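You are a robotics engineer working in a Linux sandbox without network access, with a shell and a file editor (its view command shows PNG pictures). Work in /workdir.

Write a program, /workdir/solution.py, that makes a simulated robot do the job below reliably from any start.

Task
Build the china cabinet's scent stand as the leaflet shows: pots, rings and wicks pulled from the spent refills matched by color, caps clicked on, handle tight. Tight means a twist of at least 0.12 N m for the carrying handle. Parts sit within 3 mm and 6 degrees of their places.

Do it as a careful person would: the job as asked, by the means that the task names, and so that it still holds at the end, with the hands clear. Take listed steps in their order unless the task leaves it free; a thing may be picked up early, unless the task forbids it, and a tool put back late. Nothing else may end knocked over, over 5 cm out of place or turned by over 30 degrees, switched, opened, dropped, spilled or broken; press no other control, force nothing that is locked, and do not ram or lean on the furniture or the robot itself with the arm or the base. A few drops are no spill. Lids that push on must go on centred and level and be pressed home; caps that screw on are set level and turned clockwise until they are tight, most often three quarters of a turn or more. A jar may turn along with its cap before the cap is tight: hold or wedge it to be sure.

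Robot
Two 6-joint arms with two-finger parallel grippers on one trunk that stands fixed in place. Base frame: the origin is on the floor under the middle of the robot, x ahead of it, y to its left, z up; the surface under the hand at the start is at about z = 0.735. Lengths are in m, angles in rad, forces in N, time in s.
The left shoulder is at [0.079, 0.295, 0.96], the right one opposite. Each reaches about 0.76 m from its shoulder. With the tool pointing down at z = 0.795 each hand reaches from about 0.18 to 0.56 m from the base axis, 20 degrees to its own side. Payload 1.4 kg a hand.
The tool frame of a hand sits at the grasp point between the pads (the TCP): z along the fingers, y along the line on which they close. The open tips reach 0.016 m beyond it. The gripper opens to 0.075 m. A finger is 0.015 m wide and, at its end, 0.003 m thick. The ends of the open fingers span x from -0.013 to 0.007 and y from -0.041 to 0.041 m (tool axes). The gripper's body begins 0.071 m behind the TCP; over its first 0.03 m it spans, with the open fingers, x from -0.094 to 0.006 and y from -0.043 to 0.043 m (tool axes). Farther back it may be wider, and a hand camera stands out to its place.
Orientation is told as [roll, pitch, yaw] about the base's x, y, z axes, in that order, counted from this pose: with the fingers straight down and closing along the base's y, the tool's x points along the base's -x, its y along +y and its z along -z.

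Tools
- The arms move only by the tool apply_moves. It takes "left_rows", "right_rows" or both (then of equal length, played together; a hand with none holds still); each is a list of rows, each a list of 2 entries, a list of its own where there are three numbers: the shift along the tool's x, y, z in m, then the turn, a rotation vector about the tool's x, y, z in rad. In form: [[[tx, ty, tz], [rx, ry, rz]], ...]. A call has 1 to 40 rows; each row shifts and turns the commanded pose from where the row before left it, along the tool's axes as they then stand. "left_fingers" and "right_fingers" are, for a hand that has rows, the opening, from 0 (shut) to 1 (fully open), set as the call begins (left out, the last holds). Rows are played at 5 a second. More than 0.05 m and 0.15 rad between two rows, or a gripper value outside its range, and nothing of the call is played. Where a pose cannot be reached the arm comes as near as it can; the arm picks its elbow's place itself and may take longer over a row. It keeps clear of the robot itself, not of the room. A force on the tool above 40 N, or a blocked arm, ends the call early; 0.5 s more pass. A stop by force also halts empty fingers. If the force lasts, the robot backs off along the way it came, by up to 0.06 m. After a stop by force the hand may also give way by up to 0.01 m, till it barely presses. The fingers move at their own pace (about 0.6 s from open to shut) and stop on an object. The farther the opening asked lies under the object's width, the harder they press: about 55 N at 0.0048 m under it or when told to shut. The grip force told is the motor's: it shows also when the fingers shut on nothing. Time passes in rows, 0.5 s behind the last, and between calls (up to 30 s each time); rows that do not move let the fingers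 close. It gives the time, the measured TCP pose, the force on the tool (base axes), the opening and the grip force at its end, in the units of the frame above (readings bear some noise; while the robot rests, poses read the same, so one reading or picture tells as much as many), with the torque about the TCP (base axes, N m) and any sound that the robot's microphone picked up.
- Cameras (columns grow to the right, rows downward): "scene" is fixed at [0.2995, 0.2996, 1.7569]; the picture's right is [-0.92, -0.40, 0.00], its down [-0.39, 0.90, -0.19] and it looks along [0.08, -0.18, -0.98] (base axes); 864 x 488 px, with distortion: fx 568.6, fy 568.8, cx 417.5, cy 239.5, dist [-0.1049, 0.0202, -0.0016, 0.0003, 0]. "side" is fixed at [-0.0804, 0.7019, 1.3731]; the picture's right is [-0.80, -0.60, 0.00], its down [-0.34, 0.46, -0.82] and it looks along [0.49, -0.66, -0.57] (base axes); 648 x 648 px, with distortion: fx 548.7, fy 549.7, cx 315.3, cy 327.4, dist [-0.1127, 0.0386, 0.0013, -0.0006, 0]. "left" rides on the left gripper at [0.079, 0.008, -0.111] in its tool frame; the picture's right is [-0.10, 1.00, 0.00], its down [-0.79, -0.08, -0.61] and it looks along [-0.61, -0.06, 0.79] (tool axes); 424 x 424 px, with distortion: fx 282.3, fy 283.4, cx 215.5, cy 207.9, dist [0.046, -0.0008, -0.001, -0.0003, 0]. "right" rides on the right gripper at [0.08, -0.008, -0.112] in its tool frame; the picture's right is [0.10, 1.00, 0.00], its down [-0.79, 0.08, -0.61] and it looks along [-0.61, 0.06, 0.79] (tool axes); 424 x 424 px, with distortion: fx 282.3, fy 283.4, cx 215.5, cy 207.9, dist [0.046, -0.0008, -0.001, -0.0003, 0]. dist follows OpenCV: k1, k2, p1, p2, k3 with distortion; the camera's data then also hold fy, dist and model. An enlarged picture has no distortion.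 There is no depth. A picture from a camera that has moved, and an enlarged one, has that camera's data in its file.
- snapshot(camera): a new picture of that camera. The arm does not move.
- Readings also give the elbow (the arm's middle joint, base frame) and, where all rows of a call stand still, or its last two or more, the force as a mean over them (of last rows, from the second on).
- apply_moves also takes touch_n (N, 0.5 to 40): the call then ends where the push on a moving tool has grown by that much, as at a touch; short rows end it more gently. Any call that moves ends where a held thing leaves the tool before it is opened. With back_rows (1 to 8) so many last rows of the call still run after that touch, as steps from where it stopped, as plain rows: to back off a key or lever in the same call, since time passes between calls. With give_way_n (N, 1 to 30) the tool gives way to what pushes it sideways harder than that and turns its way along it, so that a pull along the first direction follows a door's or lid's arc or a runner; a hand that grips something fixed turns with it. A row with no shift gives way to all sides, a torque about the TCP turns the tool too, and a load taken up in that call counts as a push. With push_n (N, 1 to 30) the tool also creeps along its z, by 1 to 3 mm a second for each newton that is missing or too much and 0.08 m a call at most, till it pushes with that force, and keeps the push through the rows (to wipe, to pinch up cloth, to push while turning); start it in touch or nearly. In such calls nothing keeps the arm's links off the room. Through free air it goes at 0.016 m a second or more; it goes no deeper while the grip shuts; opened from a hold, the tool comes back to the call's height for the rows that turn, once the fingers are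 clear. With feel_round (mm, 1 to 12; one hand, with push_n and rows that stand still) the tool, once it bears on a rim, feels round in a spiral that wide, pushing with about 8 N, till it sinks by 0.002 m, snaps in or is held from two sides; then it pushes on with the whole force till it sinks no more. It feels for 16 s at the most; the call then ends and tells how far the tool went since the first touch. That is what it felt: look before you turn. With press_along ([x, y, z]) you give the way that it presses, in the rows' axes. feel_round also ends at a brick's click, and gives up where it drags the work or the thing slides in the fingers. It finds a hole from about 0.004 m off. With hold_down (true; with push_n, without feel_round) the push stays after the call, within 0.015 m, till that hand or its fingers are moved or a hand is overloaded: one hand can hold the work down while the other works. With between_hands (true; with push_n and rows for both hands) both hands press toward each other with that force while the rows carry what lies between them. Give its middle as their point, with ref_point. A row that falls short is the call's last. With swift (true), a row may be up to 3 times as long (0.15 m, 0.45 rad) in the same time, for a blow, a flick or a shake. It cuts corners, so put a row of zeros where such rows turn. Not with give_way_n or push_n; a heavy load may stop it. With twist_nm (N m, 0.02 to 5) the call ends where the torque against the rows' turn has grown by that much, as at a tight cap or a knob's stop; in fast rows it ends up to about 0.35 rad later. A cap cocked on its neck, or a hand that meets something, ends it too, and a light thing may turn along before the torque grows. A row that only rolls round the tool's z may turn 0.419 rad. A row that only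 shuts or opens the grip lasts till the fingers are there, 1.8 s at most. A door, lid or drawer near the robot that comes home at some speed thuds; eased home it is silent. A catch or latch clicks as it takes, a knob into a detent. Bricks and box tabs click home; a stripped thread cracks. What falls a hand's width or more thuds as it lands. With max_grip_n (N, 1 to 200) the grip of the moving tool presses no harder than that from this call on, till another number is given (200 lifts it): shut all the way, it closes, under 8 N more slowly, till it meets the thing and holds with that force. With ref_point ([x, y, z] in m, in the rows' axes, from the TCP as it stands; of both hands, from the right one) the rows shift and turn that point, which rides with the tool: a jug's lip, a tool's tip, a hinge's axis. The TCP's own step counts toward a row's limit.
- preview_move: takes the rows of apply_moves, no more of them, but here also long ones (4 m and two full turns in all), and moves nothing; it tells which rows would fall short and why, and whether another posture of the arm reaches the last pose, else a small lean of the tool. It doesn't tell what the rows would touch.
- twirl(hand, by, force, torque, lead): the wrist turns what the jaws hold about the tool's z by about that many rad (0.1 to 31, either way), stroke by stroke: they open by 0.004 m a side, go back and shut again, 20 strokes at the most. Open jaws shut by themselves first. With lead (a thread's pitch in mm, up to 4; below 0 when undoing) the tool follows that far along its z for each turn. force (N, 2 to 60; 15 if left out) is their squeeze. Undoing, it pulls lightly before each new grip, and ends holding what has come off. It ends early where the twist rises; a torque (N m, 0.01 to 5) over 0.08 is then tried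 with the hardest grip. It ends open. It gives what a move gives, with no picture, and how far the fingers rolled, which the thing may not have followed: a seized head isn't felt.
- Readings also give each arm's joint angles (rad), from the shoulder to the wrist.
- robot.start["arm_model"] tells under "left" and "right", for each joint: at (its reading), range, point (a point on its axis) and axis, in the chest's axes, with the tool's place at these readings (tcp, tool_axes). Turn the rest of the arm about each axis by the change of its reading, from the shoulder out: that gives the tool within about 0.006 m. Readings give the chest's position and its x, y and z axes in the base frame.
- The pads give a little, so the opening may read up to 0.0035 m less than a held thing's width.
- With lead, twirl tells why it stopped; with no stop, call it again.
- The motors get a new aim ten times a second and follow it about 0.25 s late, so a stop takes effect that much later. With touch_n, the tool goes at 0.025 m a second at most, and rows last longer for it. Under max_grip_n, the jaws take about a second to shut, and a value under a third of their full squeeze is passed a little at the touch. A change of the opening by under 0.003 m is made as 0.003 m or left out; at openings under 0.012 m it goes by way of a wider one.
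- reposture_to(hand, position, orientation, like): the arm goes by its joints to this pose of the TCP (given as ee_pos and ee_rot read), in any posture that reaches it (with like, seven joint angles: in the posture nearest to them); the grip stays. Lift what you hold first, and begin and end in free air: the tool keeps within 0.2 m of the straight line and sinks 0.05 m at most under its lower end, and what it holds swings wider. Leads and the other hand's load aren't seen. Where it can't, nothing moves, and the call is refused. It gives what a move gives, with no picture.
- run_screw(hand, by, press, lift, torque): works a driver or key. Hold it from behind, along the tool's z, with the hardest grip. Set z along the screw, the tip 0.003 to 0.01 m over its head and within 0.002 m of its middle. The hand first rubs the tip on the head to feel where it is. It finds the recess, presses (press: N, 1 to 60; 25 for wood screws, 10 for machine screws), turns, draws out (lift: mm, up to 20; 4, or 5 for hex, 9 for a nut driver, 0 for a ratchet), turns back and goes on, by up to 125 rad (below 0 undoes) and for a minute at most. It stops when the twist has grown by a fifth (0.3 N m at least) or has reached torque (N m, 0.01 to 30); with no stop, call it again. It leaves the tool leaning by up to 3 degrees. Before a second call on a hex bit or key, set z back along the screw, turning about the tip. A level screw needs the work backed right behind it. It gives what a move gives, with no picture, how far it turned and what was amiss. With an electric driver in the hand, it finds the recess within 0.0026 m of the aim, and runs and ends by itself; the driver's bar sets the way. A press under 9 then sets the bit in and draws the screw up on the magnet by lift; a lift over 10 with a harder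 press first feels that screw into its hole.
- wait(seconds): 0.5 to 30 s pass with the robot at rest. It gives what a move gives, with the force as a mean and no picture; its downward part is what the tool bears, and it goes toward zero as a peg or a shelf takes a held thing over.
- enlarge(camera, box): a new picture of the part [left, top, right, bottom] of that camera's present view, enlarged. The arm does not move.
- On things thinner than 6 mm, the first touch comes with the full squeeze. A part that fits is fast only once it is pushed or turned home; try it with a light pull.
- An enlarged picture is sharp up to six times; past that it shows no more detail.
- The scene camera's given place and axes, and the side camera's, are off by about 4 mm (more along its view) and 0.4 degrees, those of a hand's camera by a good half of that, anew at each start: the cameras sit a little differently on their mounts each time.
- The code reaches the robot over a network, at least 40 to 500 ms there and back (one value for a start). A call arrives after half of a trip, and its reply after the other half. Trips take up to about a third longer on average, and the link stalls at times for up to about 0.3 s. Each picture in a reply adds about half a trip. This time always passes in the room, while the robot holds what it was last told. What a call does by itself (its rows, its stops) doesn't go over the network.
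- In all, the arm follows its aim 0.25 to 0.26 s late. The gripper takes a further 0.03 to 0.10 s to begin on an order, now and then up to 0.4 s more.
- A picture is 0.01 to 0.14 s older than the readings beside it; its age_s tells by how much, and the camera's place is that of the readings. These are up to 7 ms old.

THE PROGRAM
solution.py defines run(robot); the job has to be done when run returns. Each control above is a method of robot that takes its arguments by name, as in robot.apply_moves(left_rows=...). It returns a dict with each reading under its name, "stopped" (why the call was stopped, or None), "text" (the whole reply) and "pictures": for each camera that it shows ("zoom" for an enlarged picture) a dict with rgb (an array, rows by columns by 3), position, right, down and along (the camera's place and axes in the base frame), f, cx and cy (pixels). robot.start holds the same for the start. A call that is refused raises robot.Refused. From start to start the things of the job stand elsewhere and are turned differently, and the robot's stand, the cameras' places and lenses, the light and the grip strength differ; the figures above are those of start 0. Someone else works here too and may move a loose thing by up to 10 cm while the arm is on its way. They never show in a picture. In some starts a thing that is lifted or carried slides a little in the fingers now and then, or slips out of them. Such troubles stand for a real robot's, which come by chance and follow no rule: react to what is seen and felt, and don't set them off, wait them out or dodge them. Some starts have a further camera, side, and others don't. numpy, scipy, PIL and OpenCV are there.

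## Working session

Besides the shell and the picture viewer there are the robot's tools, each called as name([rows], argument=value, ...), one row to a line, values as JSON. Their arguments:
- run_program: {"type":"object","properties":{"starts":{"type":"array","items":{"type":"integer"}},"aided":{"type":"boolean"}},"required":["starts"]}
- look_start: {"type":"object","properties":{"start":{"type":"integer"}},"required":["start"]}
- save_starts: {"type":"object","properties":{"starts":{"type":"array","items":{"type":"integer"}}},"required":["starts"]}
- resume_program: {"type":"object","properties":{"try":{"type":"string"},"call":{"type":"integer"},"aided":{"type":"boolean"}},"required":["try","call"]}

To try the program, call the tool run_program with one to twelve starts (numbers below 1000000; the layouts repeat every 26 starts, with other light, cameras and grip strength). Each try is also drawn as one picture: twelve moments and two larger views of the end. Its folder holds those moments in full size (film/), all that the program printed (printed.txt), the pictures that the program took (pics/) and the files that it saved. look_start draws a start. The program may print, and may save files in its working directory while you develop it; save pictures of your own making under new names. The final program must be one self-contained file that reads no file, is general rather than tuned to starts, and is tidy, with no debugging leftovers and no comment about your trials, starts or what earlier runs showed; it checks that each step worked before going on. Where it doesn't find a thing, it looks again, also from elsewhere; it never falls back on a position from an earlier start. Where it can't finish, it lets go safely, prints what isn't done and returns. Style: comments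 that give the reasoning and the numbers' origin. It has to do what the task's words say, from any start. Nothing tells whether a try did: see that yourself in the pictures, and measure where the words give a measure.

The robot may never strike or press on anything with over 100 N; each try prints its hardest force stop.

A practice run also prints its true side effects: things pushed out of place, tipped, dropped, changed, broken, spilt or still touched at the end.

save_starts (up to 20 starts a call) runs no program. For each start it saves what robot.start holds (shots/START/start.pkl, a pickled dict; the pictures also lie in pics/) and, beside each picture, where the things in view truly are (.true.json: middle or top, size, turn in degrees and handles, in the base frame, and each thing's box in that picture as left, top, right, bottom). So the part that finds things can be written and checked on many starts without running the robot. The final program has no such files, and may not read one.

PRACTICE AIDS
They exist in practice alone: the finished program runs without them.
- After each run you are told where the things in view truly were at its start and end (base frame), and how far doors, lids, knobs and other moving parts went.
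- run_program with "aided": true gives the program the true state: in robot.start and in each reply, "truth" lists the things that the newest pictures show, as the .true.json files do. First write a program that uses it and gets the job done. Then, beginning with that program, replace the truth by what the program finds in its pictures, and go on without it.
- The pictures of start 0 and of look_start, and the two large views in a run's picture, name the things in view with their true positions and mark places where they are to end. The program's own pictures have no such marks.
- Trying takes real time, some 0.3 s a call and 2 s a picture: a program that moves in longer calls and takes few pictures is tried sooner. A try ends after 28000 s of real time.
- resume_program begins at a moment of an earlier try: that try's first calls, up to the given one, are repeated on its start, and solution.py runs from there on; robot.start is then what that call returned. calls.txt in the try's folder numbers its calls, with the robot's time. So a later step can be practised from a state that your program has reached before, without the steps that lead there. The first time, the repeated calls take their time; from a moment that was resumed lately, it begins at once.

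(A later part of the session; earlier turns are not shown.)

```bash
cd /workdir && cat src/d_arm.py
```

```text
# ------------------------------------------------------------------- the arms

FULL_OPENING = 0.075
# What the readings miss, as 16 numbers: six joint offsets, the sag of four joints (rad per
# N m of their load), a shift of the whole arm, and a turn of the camera on its mount.
ERROR_MEAN = np.r_[np.zeros(6), 0.0005, 0.003, 0.002, 0.0005, np.zeros(6)]
ERROR_SPREAD = np.r_[np.array([1, 1, 1.2, 2.5, 2.5, 3]) * DEG, 0.0007, 0.0012, 0.002, 0.0015,
                     [8 * MM] * 3, [0.25 * DEG] * 3]
UNEXPLAINED = spreads(0.7 * MM, 0.15 * DEG)  # what that model leaves over
LINK_WEIGHTS = np.array([15, 10, 5, 4, 7.0])  # N; rough ones do, the sag figures take up their scale
STIFFNESS = np.array([80, 80, 80, 10, 10, 10.0])


class Trouble(Exception):
    """A step did not go as planned."""


class Arm:
    """One arm: its readings, where it truly is, and its moves. Poses are true ones unless
    they are called `read` or `aim` (the commanded pose)."""

    def __init__(self, robot, name):
        self.robot, self.name, self.other = robot, name, None
        self.side = 1 if name == "left" else -1
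        self.base = np.array(robot.start["arm_model"][name]["point"][0]) * [1, 1, 0] + robot.start["chest position"]
        # Out to its own side: clear of the other arm and of the scene camera's view.
        self.rest = np.array([1.0 * self.side, -0.25, 2.1, 1.2, 0, 0])
        self.errors, self.covariance = ERROR_MEAN.copy(), np.diag(ERROR_SPREAD ** 2)
        self.local = np.zeros(6)  # what the last picture showed beyond those errors
        self.thing = self.held = self.errand = None  # what it holds, that thing's pose in the tool, and what for
        self.grey = None  # the mat as its camera shows it
        self.take(robot.start)
        self.aim = self.read
        self.wide = View(robot.start["pictures"][name])
        self.mount = self.read.inv() @ self.wide.pose

    def take(self, reply):
        name, sign = self.name, -self.side
        self.read = Pose(reply[name + "_ee_pos"],
                         Rotation.from_euler("xyz", reply[name + "_ee_rot"]).as_matrix() @ FINGERS_DOWN)
        j = reply[name + "_joint angles"]
        self.q = np.array([sign * j[0], j[1], j[3], j[4], sign * (j[5] - np.pi / 2), sign * j[6]])
        self.force = np.array(reply[name + "_wrist_force"])
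        self.torque = np.array(reply[name + "_ft_torque"])
        self.width, self.reply = reply[name + "_width"], reply

    def call(self, control, **arguments):
        try:
            reply = getattr(self.robot, control)(**arguments)
        except self.robot.Refused as refusal:
            raise Trouble(f"{control} was refused: {refusal}")
        self.take(reply)
        self.other.take(reply)
        return reply

    # ---- where the hand truly is

    def loads(self, q):
        """The torque of the arm's weight on each joint."""
        tool, points, axes = forward(self.base, q)
        centres = np.vstack([(points[1:4] + points[2:5]) / 2, points[4], points[4] + 0.07 * tool.z])
        beyond = np.triu(np.ones((4, 5))) * LINK_WEIGHTS
        moments = beyond @ centres - beyond.sum(1)[:, None] * points[1:5]
        return (cross(moments, -UP) * axes[1:5]).sum(1)

    def joint_errors(self, q):
        return self.errors[:6] + np.r_[0, self.errors[6:10] * self.loads(q), 0]

    def true_at(self, q):
        return forward(self.base + self.errors[10:13], q + self.joint_errors(q))[0]

    @property
    def modelled(self):
        return self.read.moved(self.true_at(self.q).since(forward(self.base, self.q)[0]), self.read.p)

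    @property
    def pose(self):
        pose = self.modelled
        return pose.moved(self.local, pose.p)

    @property
    def camera(self):
        """The camera in the tool frame."""
        return Pose(R=turn(self.errors[13:])) @ self.mount

    @property
    def load(self):
        return self.thing and (self.thing.solid, self.held)

    def joints_for(self, target, reserve=0.0):
        """Joint readings at which the hand truly is at the target, or None."""
        q = inverse(self.base + self.errors[10:13], target)
        if q is None or (q < Q_LOW - 0.2).any() or (q > Q_HIGH + 0.2).any():
            return None
        q = q - self.joint_errors(q)
        return q if (q >= Q_LOW + reserve).all() and (q <= Q_HIGH - reserve).all() else None

    def skin(self, tool=None, opening=None):
        """Points on the arm and its load, as it stands or with the tool elsewhere."""
        q, tool = (self.q, self.pose) if tool is None else (self.joints_for(tool), tool)
        hand = whole_hand(*(np.vstack([c.skin for c in part]) for part in (FINGER, HOUSING)), opening or self.width)
        links = (link_points(self.base, q)[:, None] + LINK_RADIUS * BEVELS).reshape(-1, 3)
        return np.vstack([tool(hand), links] + ([(tool @ self.held)(self.thing.solid.skin)] if self.thing else []))

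    def look(self, points=None, least=72):
        """A picture of the hand's camera, enlarged round the points if there are any."""
        pose = self.pose @ self.camera
        if points is None:
            return View(self.robot.snapshot(camera=self.name)["pictures"][self.name], pose)
        box = self.wide.placed(pose).box_round(points, least)
        return View(self.robot.enlarge(camera=self.name, box=box)["pictures"]["zoom"], pose)

    def hides(self, view, points, margin=MM):
        """Which points this hand hides in a view."""
        to_tool = self.pose.inv()
        eye, points = to_tool(view.pose.p), to_tool(points)
        hidden = [c.hides(eye, points, margin) for c in HOUSING[:2]]
        for side in (-1, 1):
            mirror, pad = np.array([1, side, 1]), np.array([0, self.width / 2, 0])
            hidden += [c.hides(eye * mirror - pad, points * mirror - pad, margin) for c in FINGER]
        return np.any(hidden, 0)

    def find_fingers(self, views):
        """Corrects the camera's place on the hand. In the mean of several pictures the room
        blurs away and the open fingers stay sharp."""
        mean = self.wide.placed(self.mount)
        mean.smooth = np.mean([v.smooth for v in views], 0)
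        fit = Fit(mean, finger_edges, Pose(), spreads(6 * MM, 0.23 * DEG), (12, 8, 5, 3, 2))
        if fit.share > 0.6:
            self.mount = self.mount + -fit.twist[:3]
        return fit.share > 0.6

    def locate(self, view, model, pose, shown=None, start=None):
        """Finds the hand from a picture of a model whose pose is known, learns from that,
        and returns the view with its camera put right (None if the model wasn't seen)."""
        tool, joints = self.modelled, jacobian(self.base, self.q)
        J = np.hstack([joints, joints[:, 1:5] * self.loads(self.q), np.eye(6)[:, :3], np.vstack([0 * EYE, tool.R])])
        view = view.placed(tool @ self.camera)
        prior = J @ self.covariance @ J.T + UNEXPLAINED
        blur = np.sqrt(np.trace(prior[3:, 3:])) * view.f[0]
        reaches = (12, 8, 5, 3, 2, 2) if blur > 4 else (6, 4, 3, 2)
        fit = Fit(view, model, pose, prior, reaches, tool.p, shown, start and start(view, tool.p))
        if fit.hits < 30 or fit.share < 0.4:
            return None
        # The model seeming to move one way is the hand having moved the other way.
        true = pose @ fit.pose.inv() @ tool
        gain = self.covariance @ J.T @ np.linalg.inv(prior)
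        self.errors = self.errors + gain @ true.since(tool)
        self.covariance = self.covariance - gain @ (prior - fit.covariance) @ gain.T
        camera = true @ tool.inv() @ view.pose
        self.local = (camera @ self.camera.inv()).since(self.modelled)
        return view.placed(camera)

    # ---- moves

    def play(self, aims, opening=None, **options):
        """Plays commanded poses as rows; returns the last reply's text."""
        if opening is not None:
            options[self.name + "_fingers"] = float(np.clip(opening / FULL_OPENING, 0, 1))
        for first in range(0, len(aims), 40):
            poses = [self.aim] + aims[first:first + 40]
            steps = [a.inv() @ b for a, b in zip(poses, poses[1:])]
            rows = [[step.p.tolist(), turn_of(step.R).tolist()] for step in steps]
            reply = self.call("apply_moves", **{self.name + "_rows": rows}, **options)
            self.aim = poses[-1]
            if reply["stopped"] or "out of reach" in reply["text"]:
                self.aim = self.read
                raise Trouble(f"the {self.name} arm stopped: {reply['stopped'] or 'out of reach'}")
        return reply["text"]

    def line(self, aim, step=0.02):
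        """Commanded poses from the present one straight to `aim`, eased at both ends."""
        twist = aim.since(self.aim)
        n = int(np.ceil(max(norm(twist[:3]) / step, norm(twist[3:]) / min(8 * step, 0.09), 1e-6)))
        shares = (1 - np.cos(np.pi * np.arange(1, n + 1) / n)) / 2
        return [self.aim.moved(twist * s, self.aim.p) for s in shares]

    def follow(self, way, pace=1.0):
        """Runs along joint angles at up to 0.2 m/s and 0.65 rad/s."""
        poses = [forward(self.base, q)[0] for q in way]
        steps = np.array([b.since(a) for a, b in zip(poses, poses[1:])])
        rows = np.r_[0, np.cumsum(np.maximum(norm(steps[:, :3]) / 0.04, norm(steps[:, 3:]) / 0.13) / pace + 1e-9)]
        n = int(rows[-1]) + 4
        speeds = np.minimum(np.minimum(np.arange(n) + 1, n - np.arange(n)), 4.0)
        at = np.cumsum(speeds) / speeds.sum() * rows[-1]
        way = np.stack([np.interp(at, rows, column) for column in np.transpose(way)], 1)
        # The command stands a little off the readings; that offset fades along the way.
        offset = self.aim.since(poses[0])
        aims = [forward(self.base, q)[0] for q in way]
        self.play([aim.moved(offset * (1 - (i + 1) / n), aim.p) for i, aim in enumerate(aims)])
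        self.local = np.zeros(6)

    def go(self, target, step=0.02, **options):
        return self.play(self.line(self.aim.moved(target.since(self.pose), self.aim.p), step), **options)

    def shift(self, vector, step=0.02, **options):
        return self.play(self.line(self.aim + vector, step), **options)

    def settle(self, target, within=0.6 * MM, point=ZERO, tries=6):
        """In free air: nudges the command until a point of the tool is at its target.
        Friction leaves about 1 mm after each move, so this may take a few."""
        for _ in range(tries):
            now = self.pose
            miss, twist = target(point) - now(point), target.since(now)[3:]
            if norm(miss * [1, 1, 0.4]) < within and norm(twist) < 0.8 * DEG:
                break
            self.play(self.line(self.aim.moved(np.r_[0.75 * miss, 0.7 * twist], self.aim(point)), 0.004))

    def grip(self, opening, **options):
        return self.play([self.aim], opening, **options)

    def straining(self, rest, force, point):
        """The command under which the soft joints, kept at `rest`, push a point of the tool
        with just this force. Merely aiming deeper would also push sideways and twist."""
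        torques = jacobian(self.base, self.q).T @ np.r_[force, cross(self.read.R @ point, force)]
        strained = forward(self.base, self.q + torques / STIFFNESS)[0]
        return rest.moved(strained.since(forward(self.base, self.q)[0]), rest.p)
```

```bash
cd /workdir && cat src/e_sight.py
```

```text
# ---------------------------------------------------------------------- sight

AREA = np.array([[0.17, -0.55], [0.97, 0.65]])  # the part of the table that is searched
YAWS = np.arange(0, 360, 15) * DEG
ON_GROUND = spreads([0.01, 0.01, 1e-5], [1e-5, 1e-5, 0.1])
# The height on a part's axis of what catches the eye (mouth, collar, knob, colour), standing and lying.
EYE_CATCHERS = {POT: (0.06, 0.025), REFILL: (0.061, 0.066), BOTTLE: (0.061, 0.055), HANDLE: (0.12, 0.114),
                CAP: (0.035, 0.021), WICK: (0.08, 0.068)}
LIKELY = 0.58  # parts rate 0.65 to 0.95 from above, other things up to 0.6


def from_above(view, closer=()):
    """A view redrawn at 1 mm a pixel as if its camera looked straight down; the enlarged
    pictures in `closer` add detail. Each has its own exposure, which is evened out."""
    eye, size = view.pose.p, np.round((AREA[1] - AREA[0]) / MM).astype(int)
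    grid = lattice(*(AREA[1, i] - np.arange(size[i]) * MM for i in (0, 1)), [MAT_Z]).reshape(*size, 3)
    coarse, seen = view.sample(view.pixel(grid), view.rgb), view.inside(grid, 1)
    rgb = np.where(seen[..., None], coarse, np.median(view.rgb, (0, 1)).astype(np.uint8))
    for tile in closer:
        within = tile.inside(grid, 1) & seen
        fine = tile.sample(tile.pixel(grid), tile.rgb)[within]
        rgb[within] = np.clip(fine * (coarse[within].mean(0) / fine.mean(0)), 0, 255)
    cy, cx = (AREA[1] - eye[:2]) / MM
    return View(dict(rgb=rgb, position=eye, right=-EYE[1], down=-EYE[0], along=-UP, f=(eye[2] - MAT_Z) / MM, cx=cx, cy=cy))


def grey_of(view, points):
    """The median colour at points of which most are on the bare mat."""
    return np.median(view.sample(view.pixel(points[view.inside(points)])[None])[0], 0)


def lying(solid, point, yaw, at):
    """The pose of a part on its side, with height `at` of its axis over a point on the ground."""
    R = turn(UP * yaw) @ turn([0, np.pi / 2, 0])
    return Pose(point + UP * solid.radius - R[:, 2] * at, R)


def ring_shift(view, stand, pivot, span=40):
    """First guess for a hand not yet calibrated: the turn about the camera that best lays
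    the rings of the model on their colours. 40 px are 8 degrees."""
    steps = np.arange(-span, span + 1, 2.0)
    shifts = np.stack(np.meshgrid(steps, steps), -1).reshape(-1, 2)
    blurred, score = cv2.GaussianBlur(view.smooth, (0, 0), 2.5), 0
    for colour, corner in RING_CORNERS.items():
        hue = np.clip(blurred @ HUES[colour].astype(np.float32), 0, 40)
        for radius, sign in ((0.022, 1), (0.010, -1)):
            uv = view.pixel(stand(np.r_[corner, 0] * RING_OUT + radius * spokes(16) + 0.005 * UP))
            score = score + sign * view.sample(uv[None] + shifts[:, None], hue).sum(1)
    rotation = cross(unit(stand.p - view.pose.p), view.ray(view.pixel(stand.p) + shifts[np.argmax(score)]))
    return np.r_[cross(rotation, pivot - view.pose.p), rotation]


class Eyes:
    def __init__(self, robot, room, arms):
        self.robot, self.room, self.arms = robot, room, arms

    # ---- the whole table

    def overview(self):
        """The scene camera's view from above, made of enlarged tiles of about 1 mm a pixel."""
        wide = View(self.robot.snapshot(camera="scene")["pictures"]["scene"])
        uv = wide.pixel(lattice(*(np.arange(*AREA[:, i], 0.02) for i in (0, 1)), [MAT_Z]))
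        limit = np.array([wide.width, wide.height])
        tile = limit * min(1, 1.1 * wide.f[0] * MM / wide.depth(UP * MAT_Z + [0.45, 0, 0]))
        low, high = np.maximum(uv.min(0), 0), np.minimum(uv.max(0), limit)
        counts = np.ceil((high - low - 0.06 * tile) / (0.94 * tile)).astype(int)
        corners = np.clip(lattice(*(np.linspace(low[i], high[i] - tile[i], counts[i]) for i in (0, 1))), 0, limit - tile)
        boxes = [[int(v) for v in (*c, *(c + tile))] for c in corners if ((uv > c) & (uv < c + tile)).all(1).mean() > 0.03]
        return from_above(wide, [View(self.robot.enlarge(camera="scene", box=box)["pictures"]["zoom"]) for box in boxes])

    def find_fixtures(self, top):
        """The stand by its four rings, the mat round it, and the leaflet behind."""
        room = self.room
        clues = Clues(top, grey_of(top, lattice(np.arange(0.28, 0.58, 0.01), span(0.33, 0.01), [MAT_Z])), 4)

        def find(what, marks, edges, middle, yaws, half):
            shifts = lattice(span(half[0], 0.006), span(half[1], 0.006), [0])
            score, pose = clues.search(marks, [middle.spun(yaw) for yaw in yaws * DEG], shifts)
            fit = Fit(top, edges, pose, ON_GROUND, (6, 4, 3, 2))
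            if score < 0.45 or fit.share < 0.35:
                raise Trouble(f"the {what} is not to be seen")
            return fit.pose

        room.stand = find("stand", stand_marks, stand_edges, Pose([0.45, 0, PLATE_Z]), np.arange(0, 360, 6), (0.2, 0.3))
        room.mat = find("mat", lambda eye: [(1, None, mat_edges(eye))], mat_edges, Pose(flat(room.stand.p) + UP * MAT_Z),
                        span(10, 1), (0.1, 0.2))
        room.leaflet = find("leaflet", leaflet_marks, leaflet_edges, Pose([0.74, 0, TABLE_Z]), span(40, 2), (0.18, 0.35))

    def known(self):
        """Clouds of points on all that is no missing part."""
        room, end, rise = self.room, 1.05 * LEAFLET_HALF * EYE[1], 1.4 * LEAFLET_RISE  # with its title and its prop
        return [room.stand(lattice(*[[-PLATE_HALF, PLATE_HALF]] * 2, [0])),
                room.leaflet([end - 0.005 * EYE[0], -end - 0.005 * EYE[0], rise + end, rise - end]),
                *(t.pose(t.solid.skin) for t in room.things)]

    @staticmethod
    def spots(clues):
        """Pixels that catch the eye, within the arms' reach."""
        catchy, spots = np.maximum(blur(clues.maps[BUSY], 6), 0.6 * blur(clues.maps[TINTED], 2.5)), []
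        while catchy.max() > 0.45:
            v, u = np.unravel_index(catchy.argmax(), catchy.shape)
            cv2.circle(catchy, (int(u), int(v)), 22, 0, -1)
            spots.append((u, v))
        return [uv for uv in spots if norm(np.abs(clues.view.on_plane(uv, MAT_Z)[:2]) - [0.06, 0.3]) < 0.76]

    def match(self, clues, solid, uv, upright):
        """How well a standing or lying part explains a spot, and its pose."""
        at = EYE_CATCHERS[solid][not upright]
        point = clues.view.on_plane(uv, MAT_Z + (at if upright else solid.radius))
        point[2] = self.room.ground(point, 4 * MM)
        poses = [Pose(point)] if upright else [lying(solid, point, yaw, at) for yaw in YAWS]
        return clues.search(solid.marks, poses, lattice(span(0.012, 0.002), span(0.012, 0.002), [0]))

    def find_parts(self, top):
        """Looks for what is missing. Look-alikes are sought together, the easiest first, and
        then shared out by shape, by hue, and by where each was last."""
        room = self.room
        clues = Clues(top, grey_of(top, room.mat(lattice(span(0.14, 0.01), span(0.38, 0.01), [0]))), 1)
        spots = self.spots(clues)
        for kinds in ([(POT, True)], [(REFILL, True), (BOTTLE, True)], [(CAP, True), (CAP, False), (HANDLE, True)],
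                      [(POT, False), (REFILL, False), (BOTTLE, False), (HANDLE, False), (WICK, False)]):
            wanted, known = [t for t in room.missing if t.solid in dict(kinds)], [top.outline(c) for c in self.known()]
            matches = []
            for uv in spots:
                for solid, upright in kinds:
                    if any(t.solid is solid for t in wanted) and not within(known, uv):
                        # A lying cap passes for a standing one, too; that saves trying every turn at every spot.
                        if upright or solid is not CAP or matches[-1][0] > 0.5:
                            matches.append((*self.match(clues, solid, uv, upright), solid, uv))
            matches.sort(key=lambda match: -match[0])
            rows = []  # for each object, its best match as each wanted thing
            for score, pose, solid, uv in matches:
                if score > LIKELY and not within(known, uv) and not within(known, top.pixel(pose(UP * EYE_CATCHERS[solid][1]))):
                    note('found', solid, score, pose)
                    known.append(top.outline(pose(solid.skin)))
                    own = [m for m in matches if m[3] == uv or within(known[-1:], m[3])]
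                    rows.append([next(m[:2] for m in own if m[2] is t.solid) for t in wanted])
            if rows:
                merits = [[score + self.tint(clues, t.solid, pose, t.colour) - (0.3 * norm(pose.p - t.pose.p) if t.pose else 0)
                           for t, (score, pose) in zip(wanted, row)] for row in rows]
                for i, k in zip(*linear_sum_assignment(merits, maximize=True)):
                    wanted[k].pose = rows[i][k][1]
                    room.missing.remove(wanted[k])
                    room.loose.append(wanted[k])

    @staticmethod
    def tint(clues, solid, pose, colour):
        """How strongly a part's coloured zone shows a hue: about 1 in plain view."""
        points = pose(solid.coloured(pose.inv()(clues.view.pose.p)))
        if not len(points):
            return 0
        chroma = clues.view.sample(clues.view.pixel(points)[None], clues.chroma)[0].mean(0)
        return min(norm(chroma) / 0.3, 1) * (unit(chroma) @ HUES[colour])

    # ---- close looks

    def unhidden(self, arm, but=None):
        """A test for Fit: which points neither a hand nor any other part hides."""
        parts = [(t.solid, t.pose, t in self.room.built) for t in self.room.things if t is not but]
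        parts += [(a.thing.solid, a.pose @ a.held, False) for a in self.arms if a.thing and a.thing is not but]

        def shown(view, points):
            hidden = np.any([a.hides(view, points) for a in self.arms if a is arm or but and a.thing is but], 0)
            for solid, pose, landmark in parts:
                margin, gap = (-0.25 * MM, 1.5 * MM) if landmark else (MM, 0)
                hidden |= solid.hides(pose.inv()(view.pose.p), pose.inv()(points), margin, gap)
            return ~hidden

        return shown

    def sight_stand(self, arm):
        """Finds the hand from the stand and the pots that sit in it."""
        stand = self.room.stand
        pots = [stand.inv() @ t.pose for t in self.room.built if t.solid is POT]

        def edges(eye):
            return np.vstack([stand_edges(eye)] + [posed_edges(POT.edges(pot.inv()(eye)), pot) for pot in pots])

        view = arm.look()
        before = snap(self, arm)
        located = arm.locate(view, edges, stand, self.unhidden(arm))
        note('stand', self, arm, view, located, before)
        if located is None:
            raise Trouble("the stand is not where it was")

    def close_look(self, arm, thing, pose, pivot, turns, shifts, spread):
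        """Finds a part near a pose: first among turns about the pivot and shifts, then by its edges."""
        solid, shown = thing.solid, self.unhidden(arm, thing)
        reach = np.abs(shifts).max() + 4 * MM
        view = arm.look((pose(solid.skin[::5])[:, None] + reach * BEVELS).reshape(-1, 3))
        clues = Clues(view, arm.grey, 3)
        twists = [np.r_[ZERO, rotation] for rotation in turns]
        # Of matches that are about as good, the one nearest to what was expected.
        distance = np.array([[t @ np.linalg.solve(spread, t)] for t in twists])
        distance = distance + (shifts * np.linalg.solve(spread[:3, :3], shifts.T).T).sum(1)
        score, found = clues.search(solid.close_marks, [pose.moved(t, pivot) for t in twists], shifts, shown,
                                    0.015 * np.minimum(distance, 6))
        start = np.r_[found(pose.inv()(pivot)) - pivot, found.since(pose)[3:]]
        fit = Fit(view, solid.edges, pose, spread, (8, 6, 4, 3, 2), pivot, shown, start)
        note('close', self, arm, view, thing, pose, pivot, turns, shifts, spread, score, found, fit)
        return (fit.pose if score > 0.35 and fit.share > 0.3 else None), clues

    def inspect(self, arm, thing, tilt=1 * DEG):
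        """Looks at a part before the hand goes in. Its pose is then right as the hand has it."""
        eye = (arm.pose @ arm.camera).p
        ahead = unit(thing.middle - eye)
        across = unit(cross(ahead, UP))
        shifts = lattice(span(0.015, 0.0015), span(0.012, 0.0015), span(0.01, 0.01)) @ [across, cross(across, ahead), ahead]
        if thing.upright or arm.other.thing is thing:
            turns, spread = lattice(*[span(tilt, 6 * DEG)] * 2, [0]), spreads([6 * MM, 6 * MM, 4 * MM], tilt)
        else:
            turns, spread = lattice([0], [0], YAWS - np.pi), spreads([7 * MM, 7 * MM, 4 * MM], [4 * DEG, 4 * DEG, 30 * DEG])
        pose, clues = self.close_look(arm, thing, thing.pose, thing.middle, turns, shifts, spread)
        if pose is None:
            raise Trouble(f"the {thing} is not where it was")
        thing.pose = pose
        if thing.solid in (POT, REFILL) and arm.other.thing is not thing:
            colour = max(HUES, key=lambda name: self.tint(clues, thing.solid, pose, name))
            twin = next((t for t in self.room.loose if t.solid is thing.solid and t.colour == colour), thing)
            if twin is not thing:
                thing.colour, twin.colour = twin.colour, thing.colour
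                raise Trouble(f"that is the {thing}")

    def in_hand(self, arm):
        """Finds how the held part sits. The pads leave it free to slide, and to turn about their line."""
        tool = arm.pose
        shifts = lattice(span(0.0075, 0.0015), [0], span(0.0075, 0.0015)) @ tool.R.T
        turns = span(12 * DEG, 2 * DEG)[:, None] * tool.R[:, 1]
        spread = spreads(np.array([2, 0.5, 2]) * MM, np.array([1.5, 3, 1.5]) * DEG, tool.R)
        pose, _ = self.close_look(arm, arm.thing, tool @ arm.held, tool.p, turns, shifts, spread)
        if pose is not None:
            arm.held = tool.inv() @ pose
        return pose is not None
```

```bash
cd /workdir && sed -n 1,330p src/f_job.py
```

```text
# ------------------------------------------------------------------- planning

# Where along its axis a part is taken, how wide it is there, and how much wider the fingers open.
GRIPS = {POT: (0.033, 0.043, 0.018), REFILL: (0.080, 0.007, 0.020), WICK: (0.075, 0.007, 0.020),
         BOTTLE: (0.064, 0.019, 0.018), CAP: (0.021, 0.0315, 0.018), HANDLE: (0.114, 0.0286, 0.020)}
STAND_OFF = 0.055  # the hand looks from this far before it goes in, and leaves as far
LIFT = 0.04
SPINS = np.arange(0, 360, 12) * DEG
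LEANS = np.array([0, 10, 20, 27, 33, 39, 45, 52, -12, -25]) * DEG
NOTHING = (np.inf, None)


def grip_pose(solid, lean, inset=0.0):
    """The tool in a part's frame. A lean about the closing line keeps the pads flat on it."""
    return Pose(UP * GRIPS[solid][0], hand_down(0, lean)).back(inset)


def opening_for(solid):
    return sum(GRIPS[solid][1:])


def cheapest(options, surcharge):
    """The best of (cost, item) pairs, once a slow, non-negative surcharge is added."""
    best = NOTHING
    for cost, item in sorted(options, key=lambda option: option[0]):
        if cost >= best[0]:
            break
        more, result = surcharge(item)
        if cost + more < best[0]:
            best = cost + more, result
    return best


def narrowness(gap, least=2 * MM):
    return np.inf if gap < least else 2 * (max(0.013 - gap, 0) / 0.01) ** 2


def best_tool(space, options, stations):
    """The best of (cost, tool pose) pairs. stations(tool) lists the (tool, opening, load)
    that the hand passes through for it; all have to be within reach and clear."""
    reachable = []
    for cost, tool in options:
        slant = abs(tool.R[2, 1])  # fingers that close on a slant roll a lying thing away
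        if slant < 0.3 and tool.z[2] < -0.3 and space.arm.joints_for(tool, 0.02) is not None:
            postures = [space.arm.joints_for(station[0], 0.02) for station in stations(tool)]
            if all(q is not None for q in postures):
                reachable.append((cost + 6 * slant ** 2 + max(map(awkwardness, postures)), (tool, postures)))

    def surcharge(item):
        gap = Space.FAR
        for q, station in zip(item[1], stations(item[0])):
            gap = min(gap, space.gap(q, *station))
            if narrowness(gap) == np.inf:
                break
        return narrowness(gap), item[0]

    return cheapest(reachable, surcharge)


def plan_pick(space, options, opening):
    return best_tool(space, options, lambda tool: [(tool.back(d), opening, None) for d in (0, 0.02, STAND_OFF)]
                     + [(tool + UP * LIFT, opening, None)])


def plan_place(space, options, load, width, hover):
    return best_tool(space, options, lambda tool: [(tool.back(d), width + 0.013, None) for d in (0, 0.02, STAND_OFF)]
                     + [(tool + UP * hover, width, load)])


def round_axis(pose, grip, spins=SPINS):
    """A grip on a turned part, from every side."""
    return [(0, pose.spun(spin) @ grip) for spin in spins]


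def plan_seat(space, solid, held, seat, hover, spins=SPINS):
    return plan_place(space, round_axis(seat, held.inv(), spins), (solid, held), GRIPS[solid][1], hover)


# -------------------------------------------------------------------- the job

# Heights of a part's foot: the wick's over the refill's and the pot's, the cap's on the pot's
# shoulder, and the handle's over the plate before it is turned.
WICK_IN_REFILL, WICK_IN_POT, CAP_ON_POT, HANDLE_ON_STUD = 0.005, 0.008, 0.0513, 0.007
# How far over its seat a part meets the ring, mouth, neck or stud, and from where it is lined up.
ENTRY = {POT: (RING_TOP, 0.03), WICK: (0.052, 0.065), CAP: (0.009, 0.045), HANDLE: (0.008, 0.03)}
SIDE_GRIP = Pose(UP * 0.018, hand_down(np.pi, np.pi / 2))  # the helping hand on a refill's body
BODY_WIDTH = 0.0414
ORDER = ("yellow", "purple", "red", "green")  # the far rings first, so that no hand reaches over a part
TIGHT = 0.12


class Job:
    def __init__(self, robot):
        self.arms = Arm(robot, "left"), Arm(robot, "right")
        self.arms[0].other, self.arms[1].other = self.arms[::-1]
        self.robot, self.room = robot, Room()
        self.eyes = Eyes(robot, self.room, self.arms)

    # ---- getting about

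    def travel(self, arm, target, opening=None):
        goal = arm.joints_for(target) if isinstance(target, Pose) else target
        if goal is None:
            raise Trouble(f"out of the {arm.name} arm's reach")
        if opening is not None and abs(opening - arm.width) > 0.004:
            arm.grip(opening)
        way = Space(self.room, arm).route(arm.q, goal, arm.width, arm.load)
        if way is None:
            raise Trouble(f"no clear way for the {arm.name} arm")
        arm.follow(way, 0.75 if arm.thing else 1)

    def park(self, arm):
        if np.abs(arm.q - arm.rest).max() > 0.15:
            self.travel(arm, arm.rest)

    def viewpoint(self, arm, target, yaw, lean, back, height):
        """Takes the open hand over a point, as near to it as the arm reaches."""
        out = np.arctan2(*(target - arm.base)[[1, 0]])
        R = turn(heading(out + np.pi / 2) * -lean) @ hand_down(out + yaw)
        places = [Pose(target - heading(out) * (back + more) + UP * height, R) for more in np.arange(0, 0.4, 0.02)]
        self.travel(arm, next((p for p in places if arm.joints_for(p, 0.03) is not None), places[0]), FULL_OPENING)

    def calibrate(self, arm):
        """Six looks at the bare stand, with the wrist turned differently each time."""
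        self.park(arm.other)
        stand, views, found = self.room.stand, [], 0
        for yaw, lean, back in ((0, 0.15, 0.06), (0.9, 0, 0.09), (1.5, 0.1, 0.1), (0, 0.55, 0.12), (-0.9, 0, 0.09),
                                (-1.5, 0.1, 0.1)):
            self.viewpoint(arm, stand.p, yaw, lean, back, 0.17)
            views.append(arm.look())
            if len(views) in (1, 3):
                arm.find_fingers(views)
            found += arm.locate(views[-1], stand_edges, stand, start=lambda v, p: ring_shift(v, stand, p)) is not None
        note('cal', arm, found, views)
        if found < 4:
            raise Trouble(f"the {arm.name} hand's camera does not find the stand")
        arm.grey = grey_of(views[0], self.room.mat(lattice(span(0.14, 0.01), span(0.2, 0.01), [0])))

    def survey(self):
        """Finds all loose things anew, with the arms out of the scene camera's view."""
        room = self.room
        for arm in self.arms:
            self.park(arm)
        room.loose, room.missing = [], room.missing + room.loose
        for _ in range(2):
            if room.missing:
                self.eyes.find_parts(self.eyes.overview())
        note('survey', self)

    def seek(self, solid, colour=None):
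        """The loose things of a kind; if the scene camera shows none, the hands go looking."""
        def found():
            return [t for t in self.room.loose if t.solid is solid and colour in (None, t.colour)]

        for arm, y in product(self.arms, (0.05, 0.3)):
            if not found() and not arm.thing:
                self.park(arm.other)
                self.viewpoint(arm, self.room.mat([0, arm.side * y, 0]), 0, -0.3, 0.05, 0.25)
                self.eyes.find_parts(from_above(arm.look()))
        if not found():
            raise Trouble(f"the {Thing(solid, None, colour)} is nowhere to be seen")
        return found()

    # ---- taking and setting down

    def plan_transfer(self, thing, grips, place):
        """The arm and grip that suit both ends best; place(arm, held) prices the far end."""
        options = []
        for arm in self.arms:
            space = Space(self.room, arm, [thing], other=False)
            for cost, grip in grips:
                more, tool = plan_pick(space, round_axis(thing.pose, grip), opening_for(thing.solid))
                options.append((cost + more, (arm, grip, tool)))
        return cheapest(options, lambda item: (place(item[0], item[1].inv())[0], (item[0], item[2])))

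    def plan_fetch(self, thing, seat, best, without=(), most=np.pi):
        """How to take a thing for its seat. Leans near `best` are preferred."""
        spaces = {arm: Space(self.room, arm, [thing, *without], other=False) for arm in self.arms}
        inset = 0 if thing.upright else 0.012 - 0.3 * GRIPS[thing.solid][1] / 2
        grips = [(1.5 * (lean - best) ** 2, grip_pose(thing.solid, lean, inset)) for lean in LEANS if abs(lean) <= most]
        hover = ENTRY[WICK if thing.solid is REFILL else thing.solid][1]
        return self.plan_transfer(thing, grips, lambda arm, held: plan_seat(spaces[arm], thing.solid, held, seat, hover))

    def pick(self, arm, thing, tool, errand, any_way=False):
        """Takes a thing from the table. With any_way, the jaws may meet a cap at any angle."""
        self.park(arm.other)
        self.travel(arm, tool.back(STAND_OFF), 0.064 if any_way else opening_for(thing.solid))
        expected = Thing(thing.solid, thing.pose)
        self.eyes.inspect(arm, thing)
        askew = angle_between(expected.pose.z, thing.pose.z)
        if not any_way and askew > 25 * DEG:
            raise Trouble(f"the {thing} lies the other way round")
        follow = EYE if any_way or thing.upright else swing(flat(expected.pose.z), flat(thing.pose.z))
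        tool = tool.moved(np.r_[thing.middle - expected.middle, turn_of(follow)], expected.middle)
        if thing.upright:  # its spin is what a refill has to come back with
            thing.pose = Pose(thing.pose.p, swing(expected.pose.z, thing.pose.z) @ expected.pose.R)
        self.close_in(arm, tool)
        self.clasp(arm, thing, errand, (0.027, 0.05) if any_way else None)
        self.room.loose.remove(thing)
        arm.shift(UP * LIFT, 0.012)

    @staticmethod
    def close_in(arm, tool):
        arm.go(tool.back(0.025))
        arm.go(tool, 0.01)
        arm.settle(tool, 1.0 * MM, tries=3)

    def clasp(self, arm, thing, errand, widths=None):
        low, high = widths or GRIPS[thing.solid][1] + np.array([-0.005, 0.003])
        held = arm.pose.inv() @ thing.pose
        arm.grip(0)
        note('clasp', self, arm, thing, held)
        if not low < arm.width < high:
            raise Trouble(f"the fingers shut to {arm.width / MM:.1f} mm on the {thing}")
        if high - low < 0.01:  # the pads have brought its axis midway between them
            at = held.inv().p[2] * UP
            R = swing(held.z, held.z * [1, 0, 1]) @ held.R
            held = Pose(held(at) * [1, 0, 1] - R @ at, R)
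        arm.thing, arm.held, arm.errand = thing, held, errand

    @staticmethod
    def let_go(arm, more=0.013):
        arm.thing = None
        arm.grip(arm.width + more)
        arm.shift(-STAND_OFF * arm.pose.z, 0.015)

    def set_down(self, arm, pose, spins=SPINS):
        """Sets the held thing down at a pose, turned about the upright by one of the spins."""
        thing = arm.thing
        tools = [(0, pose.moved(np.r_[ZERO, UP * spin], Thing(thing.solid, pose).middle) @ arm.held.inv()) for spin in spins]
        _, tool = plan_place(Space(self.room, arm), tools, arm.load, arm.width, 0.03)
        if tool is None:
            raise Trouble(f"no room to set the {thing} down")
        pose = tool @ arm.held
        self.travel(arm, tool + UP * 0.03)
        if pose.z[2] > 0.9:
            self.eyes.in_hand(arm)
        tool = pose @ arm.held.inv()
        if arm.joints_for(tool) is None:
            raise Trouble(f"the {thing} has turned in the fingers")
        arm.go(tool + UP * 0.008, 0.01)
        arm.go(tool + UP * -0.004, 0.004)
        thing.pose = pose + flat(arm.pose(arm.held.p) - pose.p)
        self.room.loose.append(thing)
        self.let_go(arm)
        note('down', self, arm, thing)

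    def free_spots(self, thing, arm):
        """Places on the mat well clear of everything, the handiest for an arm first."""
        others = np.vstack([t.pose(t.solid.skin[::4]) for t in self.room.things if t is not thing])[:, :2]
        spots = self.room.mat(lattice(span(0.12, 0.03), span(0.36, 0.03), [0]))
        spots = spots[self.room.ground(spots, 0.035) == MAT_Z]
        clear = cdist(spots[:, :2], others).min(1)
        costs = 12 * np.maximum(0.09 - clear, 0) + 4 * np.abs(norm((spots - arm.base)[:, :2]) - 0.4)
        return [(costs[i], spots[i]) for i in np.argsort(costs) if clear[i] > 0.045][:30]

    def plan_standing(self, arm, thing, held):
        """Where a held thing can be stood on the mat."""
        space = Space(self.room, arm, [thing], other=False)
        for cost, spot in self.free_spots(thing, arm):
            more, _ = plan_seat(space, thing.solid, held, Pose(spot), 0.03)
            if more < 3:
                return cost + more, Pose(spot)
        return NOTHING

    def stand_aside(self, arm):
        _, pose = self.plan_standing(arm, arm.thing, arm.held)
        if pose is None:
            raise Trouble(f"no room to stand the {arm.thing}")
        self.set_down(arm, pose)

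    def plan_raising(self, thing):
        """To stand a lying thing up, the hand takes it leaning one way and sets it down leaning the other."""
        grips = [(0, grip_pose(thing.solid, lean * DEG, 0.007)) for lean in ((20, 33, 45) if thing.upright else (46, 52, -40))]
        return self.plan_transfer(thing, grips, lambda arm, held: self.plan_standing(arm, thing, held))

    def plan_laying(self, arm, thing, tool):
        """Where and which way round to lay a thing, taken with this tool pose, so that it can be raised."""
        held, space = tool.inv() @ thing.pose, Space(self.room, arm, [thing], other=False)
        spaces = [Space(self.room, a, [thing], other=False) for a in self.arms]
        grips = [grip_pose(thing.solid, lean * DEG, 0.007) for lean in (46, 52, -40)]
        for cost, spot in self.free_spots(thing, arm):
            shift = np.r_[(spot - thing.middle)[:2], MAT_Z + thing.solid.radius - thing.middle[2]]
            best = NOTHING
            for spin in SPINS:
                there = tool.moved(np.r_[shift, UP * spin], thing.middle)
                more = plan_place(space, [(0, there)], (thing.solid, held), 0.045, 0.03)[0]
                if more < best[0]:
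                    pose = there @ held
                    level = pose.spun(np.arctan2(pose.R[2, 1], pose.R[2, 0]))
                    options = [(0, level.spun(side) @ grip) for grip in grips for side in (0, np.pi)]
                    more += min(plan_pick(s, options, opening_for(thing.solid))[0] for s in spaces)
                    best = min(best, (more, pose), key=lambda option: option[0])
            if best[0] < 6:
                return cost + best[0], best[1]
        return NOTHING

    def plan_bringing(self, thing):
        """A lying cap is nearly a ball, so the jaws hold it at any angle to its axis. That
        lets the arm take it from its own side, at full stretch."""
        options = []
        for arm in self.arms:
            out, space = np.arctan2(*(thing.middle - arm.base)[[1, 0]]), Space(self.room, arm, [thing], other=False)
            for yaw in out + span(96 * DEG, 12 * DEG):
                # Square to the axis the hold is surest.
                cost = 1.5 * min(abs(heading(yaw + np.pi / 2) @ thing.pose.z), 0.6)
                tools = [(cost + 60 * inset, Pose(thing.middle, hand_down(yaw, lean * DEG)).back(inset))
                         for lean in (10, 24, 32, 38, 43, 47, 50) for inset in (0.005, 0.009)]
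                cost, tool = plan_pick(space, tools, 0.064)
                options.append((cost, (arm, tool)))
        for cost, (arm, tool) in sorted(options, key=lambda option: option[0])[:6]:
            pose = tool and self.plan_laying(arm, thing, tool)[1]
            if pose:
                return arm, tool, pose
        return None

    def make_handy(self, thing):
        """One move toward a thing standing where a hand can take it well."""
        _, plan = self.plan_raising(thing)
        if plan:
            return self.pick(plan[0], thing, plan[1], self.stand_aside)
        plan = thing.solid is CAP and self.plan_bringing(thing)
        if not plan:
            raise Trouble(f"the {thing} is out of reach")
        arm, tool, pose = plan

        def lay(arm):
            tool = arm.pose
```

```bash
cd /workdir && sed -n 330,640p src/f_job.py
```

```text
            tool = arm.pose
            yaws = [np.arctan2(*p.z[[1, 0]]) for p in (tool @ arm.held, pose)]
            R = turn(UP * (yaws[1] - yaws[0])) @ (lifted @ arm.held).R
            middle = Thing(CAP, pose).middle
            self.set_down(arm, Pose(middle - R[:, 2] * CAP.height / 2, R), span(24 * DEG, 8 * DEG))

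        self.pick(arm, thing, tool, lay, any_way=True)
        lifted = arm.pose

    def fetch(self, things, seat, errand, best, without=(), most=np.pi):
        """Takes the handiest of these things for a seat, or else makes one of them handier."""
        plans = [(*self.plan_fetch(t, seat, best, without, most), t) for t in things if t.upright or t.solid is WICK]
        _, plan, thing = min(plans, key=lambda plan: plan[0], default=(*NOTHING, None))
        if plan:
            self.pick(plan[0], thing, plan[1], errand)
        else:
            self.make_handy(min(things, key=lambda t: min(norm(t.middle - arm.base) for arm in self.arms)))

    # ---- putting a part on the stand

    def insert(self, arm, seat, without=(), spins=SPINS):
        """Lowers the held part on to its seat. Where it stops on the rim instead, it is lifted and
        tried a little nearer or farther, the direction that one camera judges worst."""
        entry, hover = ENTRY[arm.thing.solid]
        self.park(arm.other) if not arm.other.thing else None
        _, tool = plan_seat(Space(self.room, arm, without), arm.thing.solid, arm.held, seat, hover, spins)
        if tool is None:
            raise Trouble(f"no room for the hand at the {arm.thing}'s seat")
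        seat = tool @ arm.held
        self.travel(arm, tool + UP * hover)
        self.eyes.sight_stand(arm)
        for offset in np.array([0, 0, 2, -2, 4, -4]) * MM:
            self.eyes.in_hand(arm)
            aim = seat + offset * unit(flat(tool.R[:, 0]))
            above = (aim + UP * (entry + 0.005)) @ arm.held.inv()
            arm.go(above, 0.01)
            self.eyes.sight_stand(arm)
            arm.settle(above, point=arm.held.p)
            note('above', self, arm, aim)
            height = self.lower(arm, aim, entry - np.array([0, 4, 8, 13]) * MM)
            note('lowered', self, arm, aim, height)
            if height < entry - 4 * MM:
                return aim
            arm.shift(UP * 0.02, 0.01)
        raise Trouble(f"the {arm.thing} does not go in")

    @staticmethod
    def lower(arm, seat, heights):
        """Lowers the held part's foot step by step down the seat's axis; tells how high it stays."""
        level = arm.pose(arm.held.p)[2] - seat.p[2]
        for height in heights:
            arm.shift(0.5 * flat(seat.p - arm.pose(arm.held.p)) + UP * (height - level), 0.006)
            level = height
        return arm.pose(arm.held.p)[2] - seat.p[2]

    def leave(self, arm, seat):
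        """Lets go of a part on its seat and checks from outside that it sits there."""
        thing = arm.thing
        thing.pose = seat
        self.room.loose.append(thing)
        self.let_go(arm)
        self.eyes.sight_stand(arm)
        self.eyes.inspect(arm, thing, 3 * DEG)
        note('left', self, arm, thing, seat)
        if abs(thing.middle[2] - Thing(thing.solid, seat).middle[2]) > 0.005:
            raise Trouble(f"the {thing} does not sit home")
        thing.pose = seat
        self.room.loose.remove(thing)
        self.room.built.append(thing)

    def seat_pot(self, arm):
        seat = self.room.ring(arm.thing.colour)
        self.insert(arm, seat)
        self.leave(arm, seat)

    def insert_wick(self, arm):
        pot = self.room.placed(POT, arm.thing.colour)
        seat = pot.pose + UP * WICK_IN_POT
        self.lower(arm, self.insert(arm, seat, [pot]), np.array([28, 16, 6]) * MM)
        self.leave(arm, seat)

    def cap_pot(self, arm):
        colour = next(c for c in ORDER if not self.room.placed(CAP, c))
        under = [self.room.placed(solid, colour) for solid in (POT, WICK)]
        seat = under[0].pose + UP * CAP_ON_POT
        self.insert(arm, seat, under)
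        if not self.press(arm):
            arm.shift(UP * 0.05, 0.01)
            raise Trouble("the cap does not click")
        arm.thing.colour = colour
        self.leave(arm, seat)

    def press(self, arm):
        """Presses the held cap down, harder each time, until it is heard to snap on."""
        rest, text = arm.aim, ""
        for force in np.arange(8, 37, 4.0):
            text = arm.play(arm.line(arm.straining(rest, -UP * force, arm.held.p), 0.006))
            note('press', self, arm, force, text)
            if "snap" in text or "click" in text:
                break
        arm.play(arm.line(rest, 0.01))
        return "snap" in text or "click" in text

    # ---- the wicks: one hand lifts the refill by its wick, the other holds the bottle against the pull

    def plan_meeting(self, arm, held):
        """Where the helper holds the bottle's body, level from the far side, while the other
        hand has it from above. Leaning the bottle a little spares both wrists."""
        spaces, options = {a: Space(self.room, a, other=False) for a in self.arms}, []
        facing = held.inv().R[:, 1]
        for x, y, z, yaw, tilt in product((0.3, 0.35, 0.4), (-0.08, 0, 0.08), (0.88, 0.91, 0.94), (75, 90, 105), (0, 15, 30)):
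            bottle = Pose([x, y, z], turn(UP * -arm.side * yaw * DEG) @ turn([0, -tilt * DEG, 0]))
            mine = bottle.spun(np.pi / 2 - np.arctan2(facing[1], facing[0])) @ held.inv()
            theirs = bottle @ SIDE_GRIP
            stations = [(arm, mine, 0.04, (REFILL, held)), (arm, mine + 0.085 * bottle.z, 0.04, None),
                        (arm.other, theirs, 0.065, None), (arm.other, theirs.back(STAND_OFF), 0.065, None)]
            postures = [a.joints_for(tool, 0.05) for a, tool, _, _ in stations]
            if all(q is not None for q in postures):
                options.append((sum(map(awkwardness, postures)) / 2 + (tilt * DEG) ** 2, (postures, stations)))

        def surcharge(item):
            gap = min(spaces[s[0]].gap(q, *s[1:]) for q, s in zip(*item))
            return narrowness(gap - 0.015), (item[1][0][1], item[1][2][1])

        _, meeting = cheapest(options, surcharge)
        if meeting is None:
            raise Trouble("the hands have no room to meet")
        return meeting

    def pull_wick(self, arm):
        refill, helper = arm.thing, arm.other
        self.eyes.in_hand(arm)
        mine, theirs = self.plan_meeting(arm, arm.held)
        side_grip = (mine @ arm.held).inv() @ theirs
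        self.travel(arm, mine)
        self.eyes.in_hand(arm)
        refill.pose = expected = arm.pose @ arm.held
        self.travel(helper, (expected @ side_grip).back(STAND_OFF), 0.068)
        self.eyes.inspect(helper, refill, 2 * DEG)
        shift = refill.pose(side_grip.p) - expected(side_grip.p)
        refill.pose = expected + shift
        self.close_in(helper, refill.pose @ side_grip)
        meeting, neck_grip = helper.q, arm.held.inv()
        self.clasp(helper, refill, lambda helper: self.take_back(helper, meeting, neck_grip), BODY_WIDTH + np.array([-0.005, 0.003]))
        text = arm.shift(0.085 * refill.pose.z, 0.006)
        note('pull', self, arm, text)
        if arm.width < GRIPS[WICK][1] - 0.005:
            raise Trouble("the wick slipped from the fingers")
        refill.solid = BOTTLE
        arm.thing, arm.held, arm.errand = Thing(WICK, refill.pose, refill.colour), arm.held @ Pose(UP * WICK_IN_REFILL), self.insert_wick
        self.travel(helper, meeting + [0.8 * helper.side, -0.2, 0, 0, 0, 0])

    def take_back(self, helper, meeting, grip):
        """The helper's level hold can't set the bottle down, so the other hand takes it by its top."""
        bottle, arm = helper.thing, helper.other
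        grip = Pose(UP * GRIPS[bottle.solid][0], grip.R)
        there = helper.true_at(meeting) @ helper.held @ grip
        self.travel(arm, there.back(STAND_OFF) + UP * 0.02, opening_for(bottle.solid))
        self.travel(helper, meeting)
        self.eyes.in_hand(helper)
        bottle.pose = expected = helper.pose @ helper.held
        arm.go((expected @ grip).back(STAND_OFF))
        self.eyes.inspect(arm, bottle, 4 * DEG)
        bottle.pose = Pose(bottle.pose.p, swing(expected.z, bottle.pose.z) @ expected.R)
        self.close_in(arm, bottle.pose @ grip)
        self.clasp(arm, bottle, self.put_back if bottle.solid is BOTTLE else self.pull_wick)
        self.let_go(helper, 0.025)

    def put_back(self, arm):
        self.set_down(arm, arm.thing.home, np.array([0, -8, 8]) * DEG)

    # ---- the handle

    def plan_stroke(self, arm, held, seat):
        """The longest clockwise turn that the arm can give the handle, as spins from first to last."""
        space, spins = Space(self.room, arm, [arm.thing], other=False), np.arange(360, -360, -6) * DEG
        tools = [seat.spun(spin) @ held.inv() for spin in spins[:60]]
        postures = [arm.joints_for(tool, 0.08) for tool in tools]
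        free = [q is not None and space.gap(q, tool, 0.046) > 0.004 for q, tool in zip(postures, tools)] * 2
        runs = [(next((n for n in range(36) if not free[i + n]), 36), i) for i in range(60)]
        length, first = max(runs)
        return spins[first:first + length]

    def screw_handle(self, arm):
        handle, seat = arm.thing, self.room.stand + UP * HANDLE_ON_STUD
        spins = self.plan_stroke(arm, arm.held, seat)
        if len(spins) < 8:
            raise Trouble("no room to turn the handle")
        self.insert(arm, seat, spins=spins[:4])
        held, turned, stops = Pose(arm.held.p, arm.held.R), 0.0, 0

        def spin_now():
            R = seat.R.T @ (arm.pose @ held).R
            return spins.mean() + (np.arctan2(R[1, 0], R[0, 0]) - spins.mean() + np.pi) % (2 * np.pi) - np.pi

        def aims(first, last, rise):
            tools = [(seat.spun(s) + UP * rise) @ held.inv() for s in np.linspace(first, last, int(abs(first - last) / 0.125) + 2)[1:]]
            return [forward(arm.base, arm.joints_for(tool))[0] for tool in tools]

        for _ in range(30):
            sunk, first = min(turned / (2 * np.pi), 4) * MM, spin_now()
            try:
                # Aiming 4 mm low keeps the thread engaged with a few newtons.
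                arm.play(aims(first, spins[-1], -sunk - 0.004), twist_nm=TIGHT * (1.6 + 0.4 * stops))
                stops = 0
            except Trouble as stop:
                if "torque" not in str(stop):
                    raise
                stops += 1
            turned += first - spin_now()
            note('stroke', self, arm, turned, stops)
            if stops == 2:
                return self.leave(arm, seat + UP * -0.004)
            arm.grip(0.046)
            arm.play(aims(spin_now(), spins[0], -sunk))
            self.eyes.sight_stand(arm)
            arm.settle((seat.spun(spins[0]) + UP * -sunk) @ held.inv(), 1.0 * MM, held.inv().p[2] * ZERO, tries=2)
            arm.grip(0)
        raise Trouble("the handle does not come tight")

    # ---- the order of work

    def prepare(self):
        if self.room.leaflet is None:
            for arm in self.arms:  # the hands start well above everything and go up and out from there
                arm.follow(np.linspace(arm.q, arm.rest, 30))
            top = self.eyes.overview()
            self.eyes.find_fixtures(top)
            self.eyes.find_parts(top)
        for arm in self.arms:
            if arm.grey is None:
                self.calibrate(arm)

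    def undone(self):
        """The leaflet's steps that are still open, in their order."""
        steps = [(solid, colour) for solid in (POT, WICK, CAP) for colour in ORDER] + [(HANDLE, None)]
        return [step for step in steps if not self.room.placed(*step)]

    def advance(self):
        """Does the next piece of work; False when there is none."""
        room = self.room
        busy = sorted((arm for arm in self.arms if arm.thing), key=lambda arm: arm.thing.solid is not WICK)
        if busy:
            busy[0].errand(busy[0])
            return True
        self.prepare()
        self.survey()
        for thing in room.loose:
            if thing.solid is REFILL and thing.home is None and thing.upright:
                thing.home = thing.pose
        if not self.undone():
            return False
        solid, colour = self.undone()[0]
        pot, wick = room.placed(POT, colour), room.placed(WICK, colour)
        if solid is POT:
            self.fetch(self.seek(POT, colour), room.ring(colour), self.seat_pot, 0.3)
        elif solid is WICK and any(t.solid is WICK and t.colour == colour for t in room.loose + room.missing):
            self.fetch(self.seek(WICK, colour), pot.pose + UP * WICK_IN_POT, self.insert_wick, 0.4, [pot])
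        elif solid is WICK:
            self.fetch(self.seek(REFILL, colour), pot.pose, self.pull_wick, 0.4, [pot])
        elif solid is CAP:
            # At 10 degrees the push passes through the wrist's soft joint instead of bending it.
            self.fetch(self.seek(CAP), pot.pose + UP * CAP_ON_POT, self.cap_pot, 10 * DEG, [pot, wick], 28 * DEG)
        else:
            self.fetch(self.seek(HANDLE), room.stand + UP * HANDLE_ON_STUD, self.screw_handle, 0.2)
        return True

    def recover(self, trouble):
        """Gets the hands clear after a setback. What is still held stays held."""
        for arm in self.arms:
            thing = arm.thing
            slipped = "left the tool" in arm.reply["text"] and arm.name in str(trouble)
            if thing and (slipped or arm.width < 0.002):
                arm.thing = None
                if arm.other.thing is not thing:
                    thing.pose = arm.pose @ arm.held
                    thing.pose = thing.pose + UP * (MAT_Z - thing.pose(thing.solid.skin)[:, 2].min())
                    self.room.loose.append(thing)
        for arm in self.arms:
            if arm.thing and arm.thing is arm.other.thing and abs(arm.width - BODY_WIDTH) < 0.006:
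                arm.thing = None
            if not arm.thing and np.abs(arm.q - arm.rest).max() > 0.15:
                arm.grip(max(arm.width + 0.015, 0.06))
                for step in (-0.04 * arm.pose.z, 0.06 * UP):
                    if arm.joints_for(arm.pose + step, 0.02) is not None:
                        arm.shift(step)


def run(robot):
    job, setbacks, steps_open = Job(robot), 0, None
    while setbacks < 8:
        try:
            if not job.advance():
                print("The scent stand is built.")
                return
        except Trouble as trouble:
            print(f"Setback: {trouble}.")
            setbacks += 1
            try:
                job.recover(trouble)
            except Trouble as trouble:
                print(f"Setback: {trouble}.")
        if len(job.undone()) != steps_open:
            setbacks, steps_open = 0, len(job.undone())
    print("Not done:", ", ".join(str(Thing(solid, None, colour)) for solid, colour in job.undone()))
```

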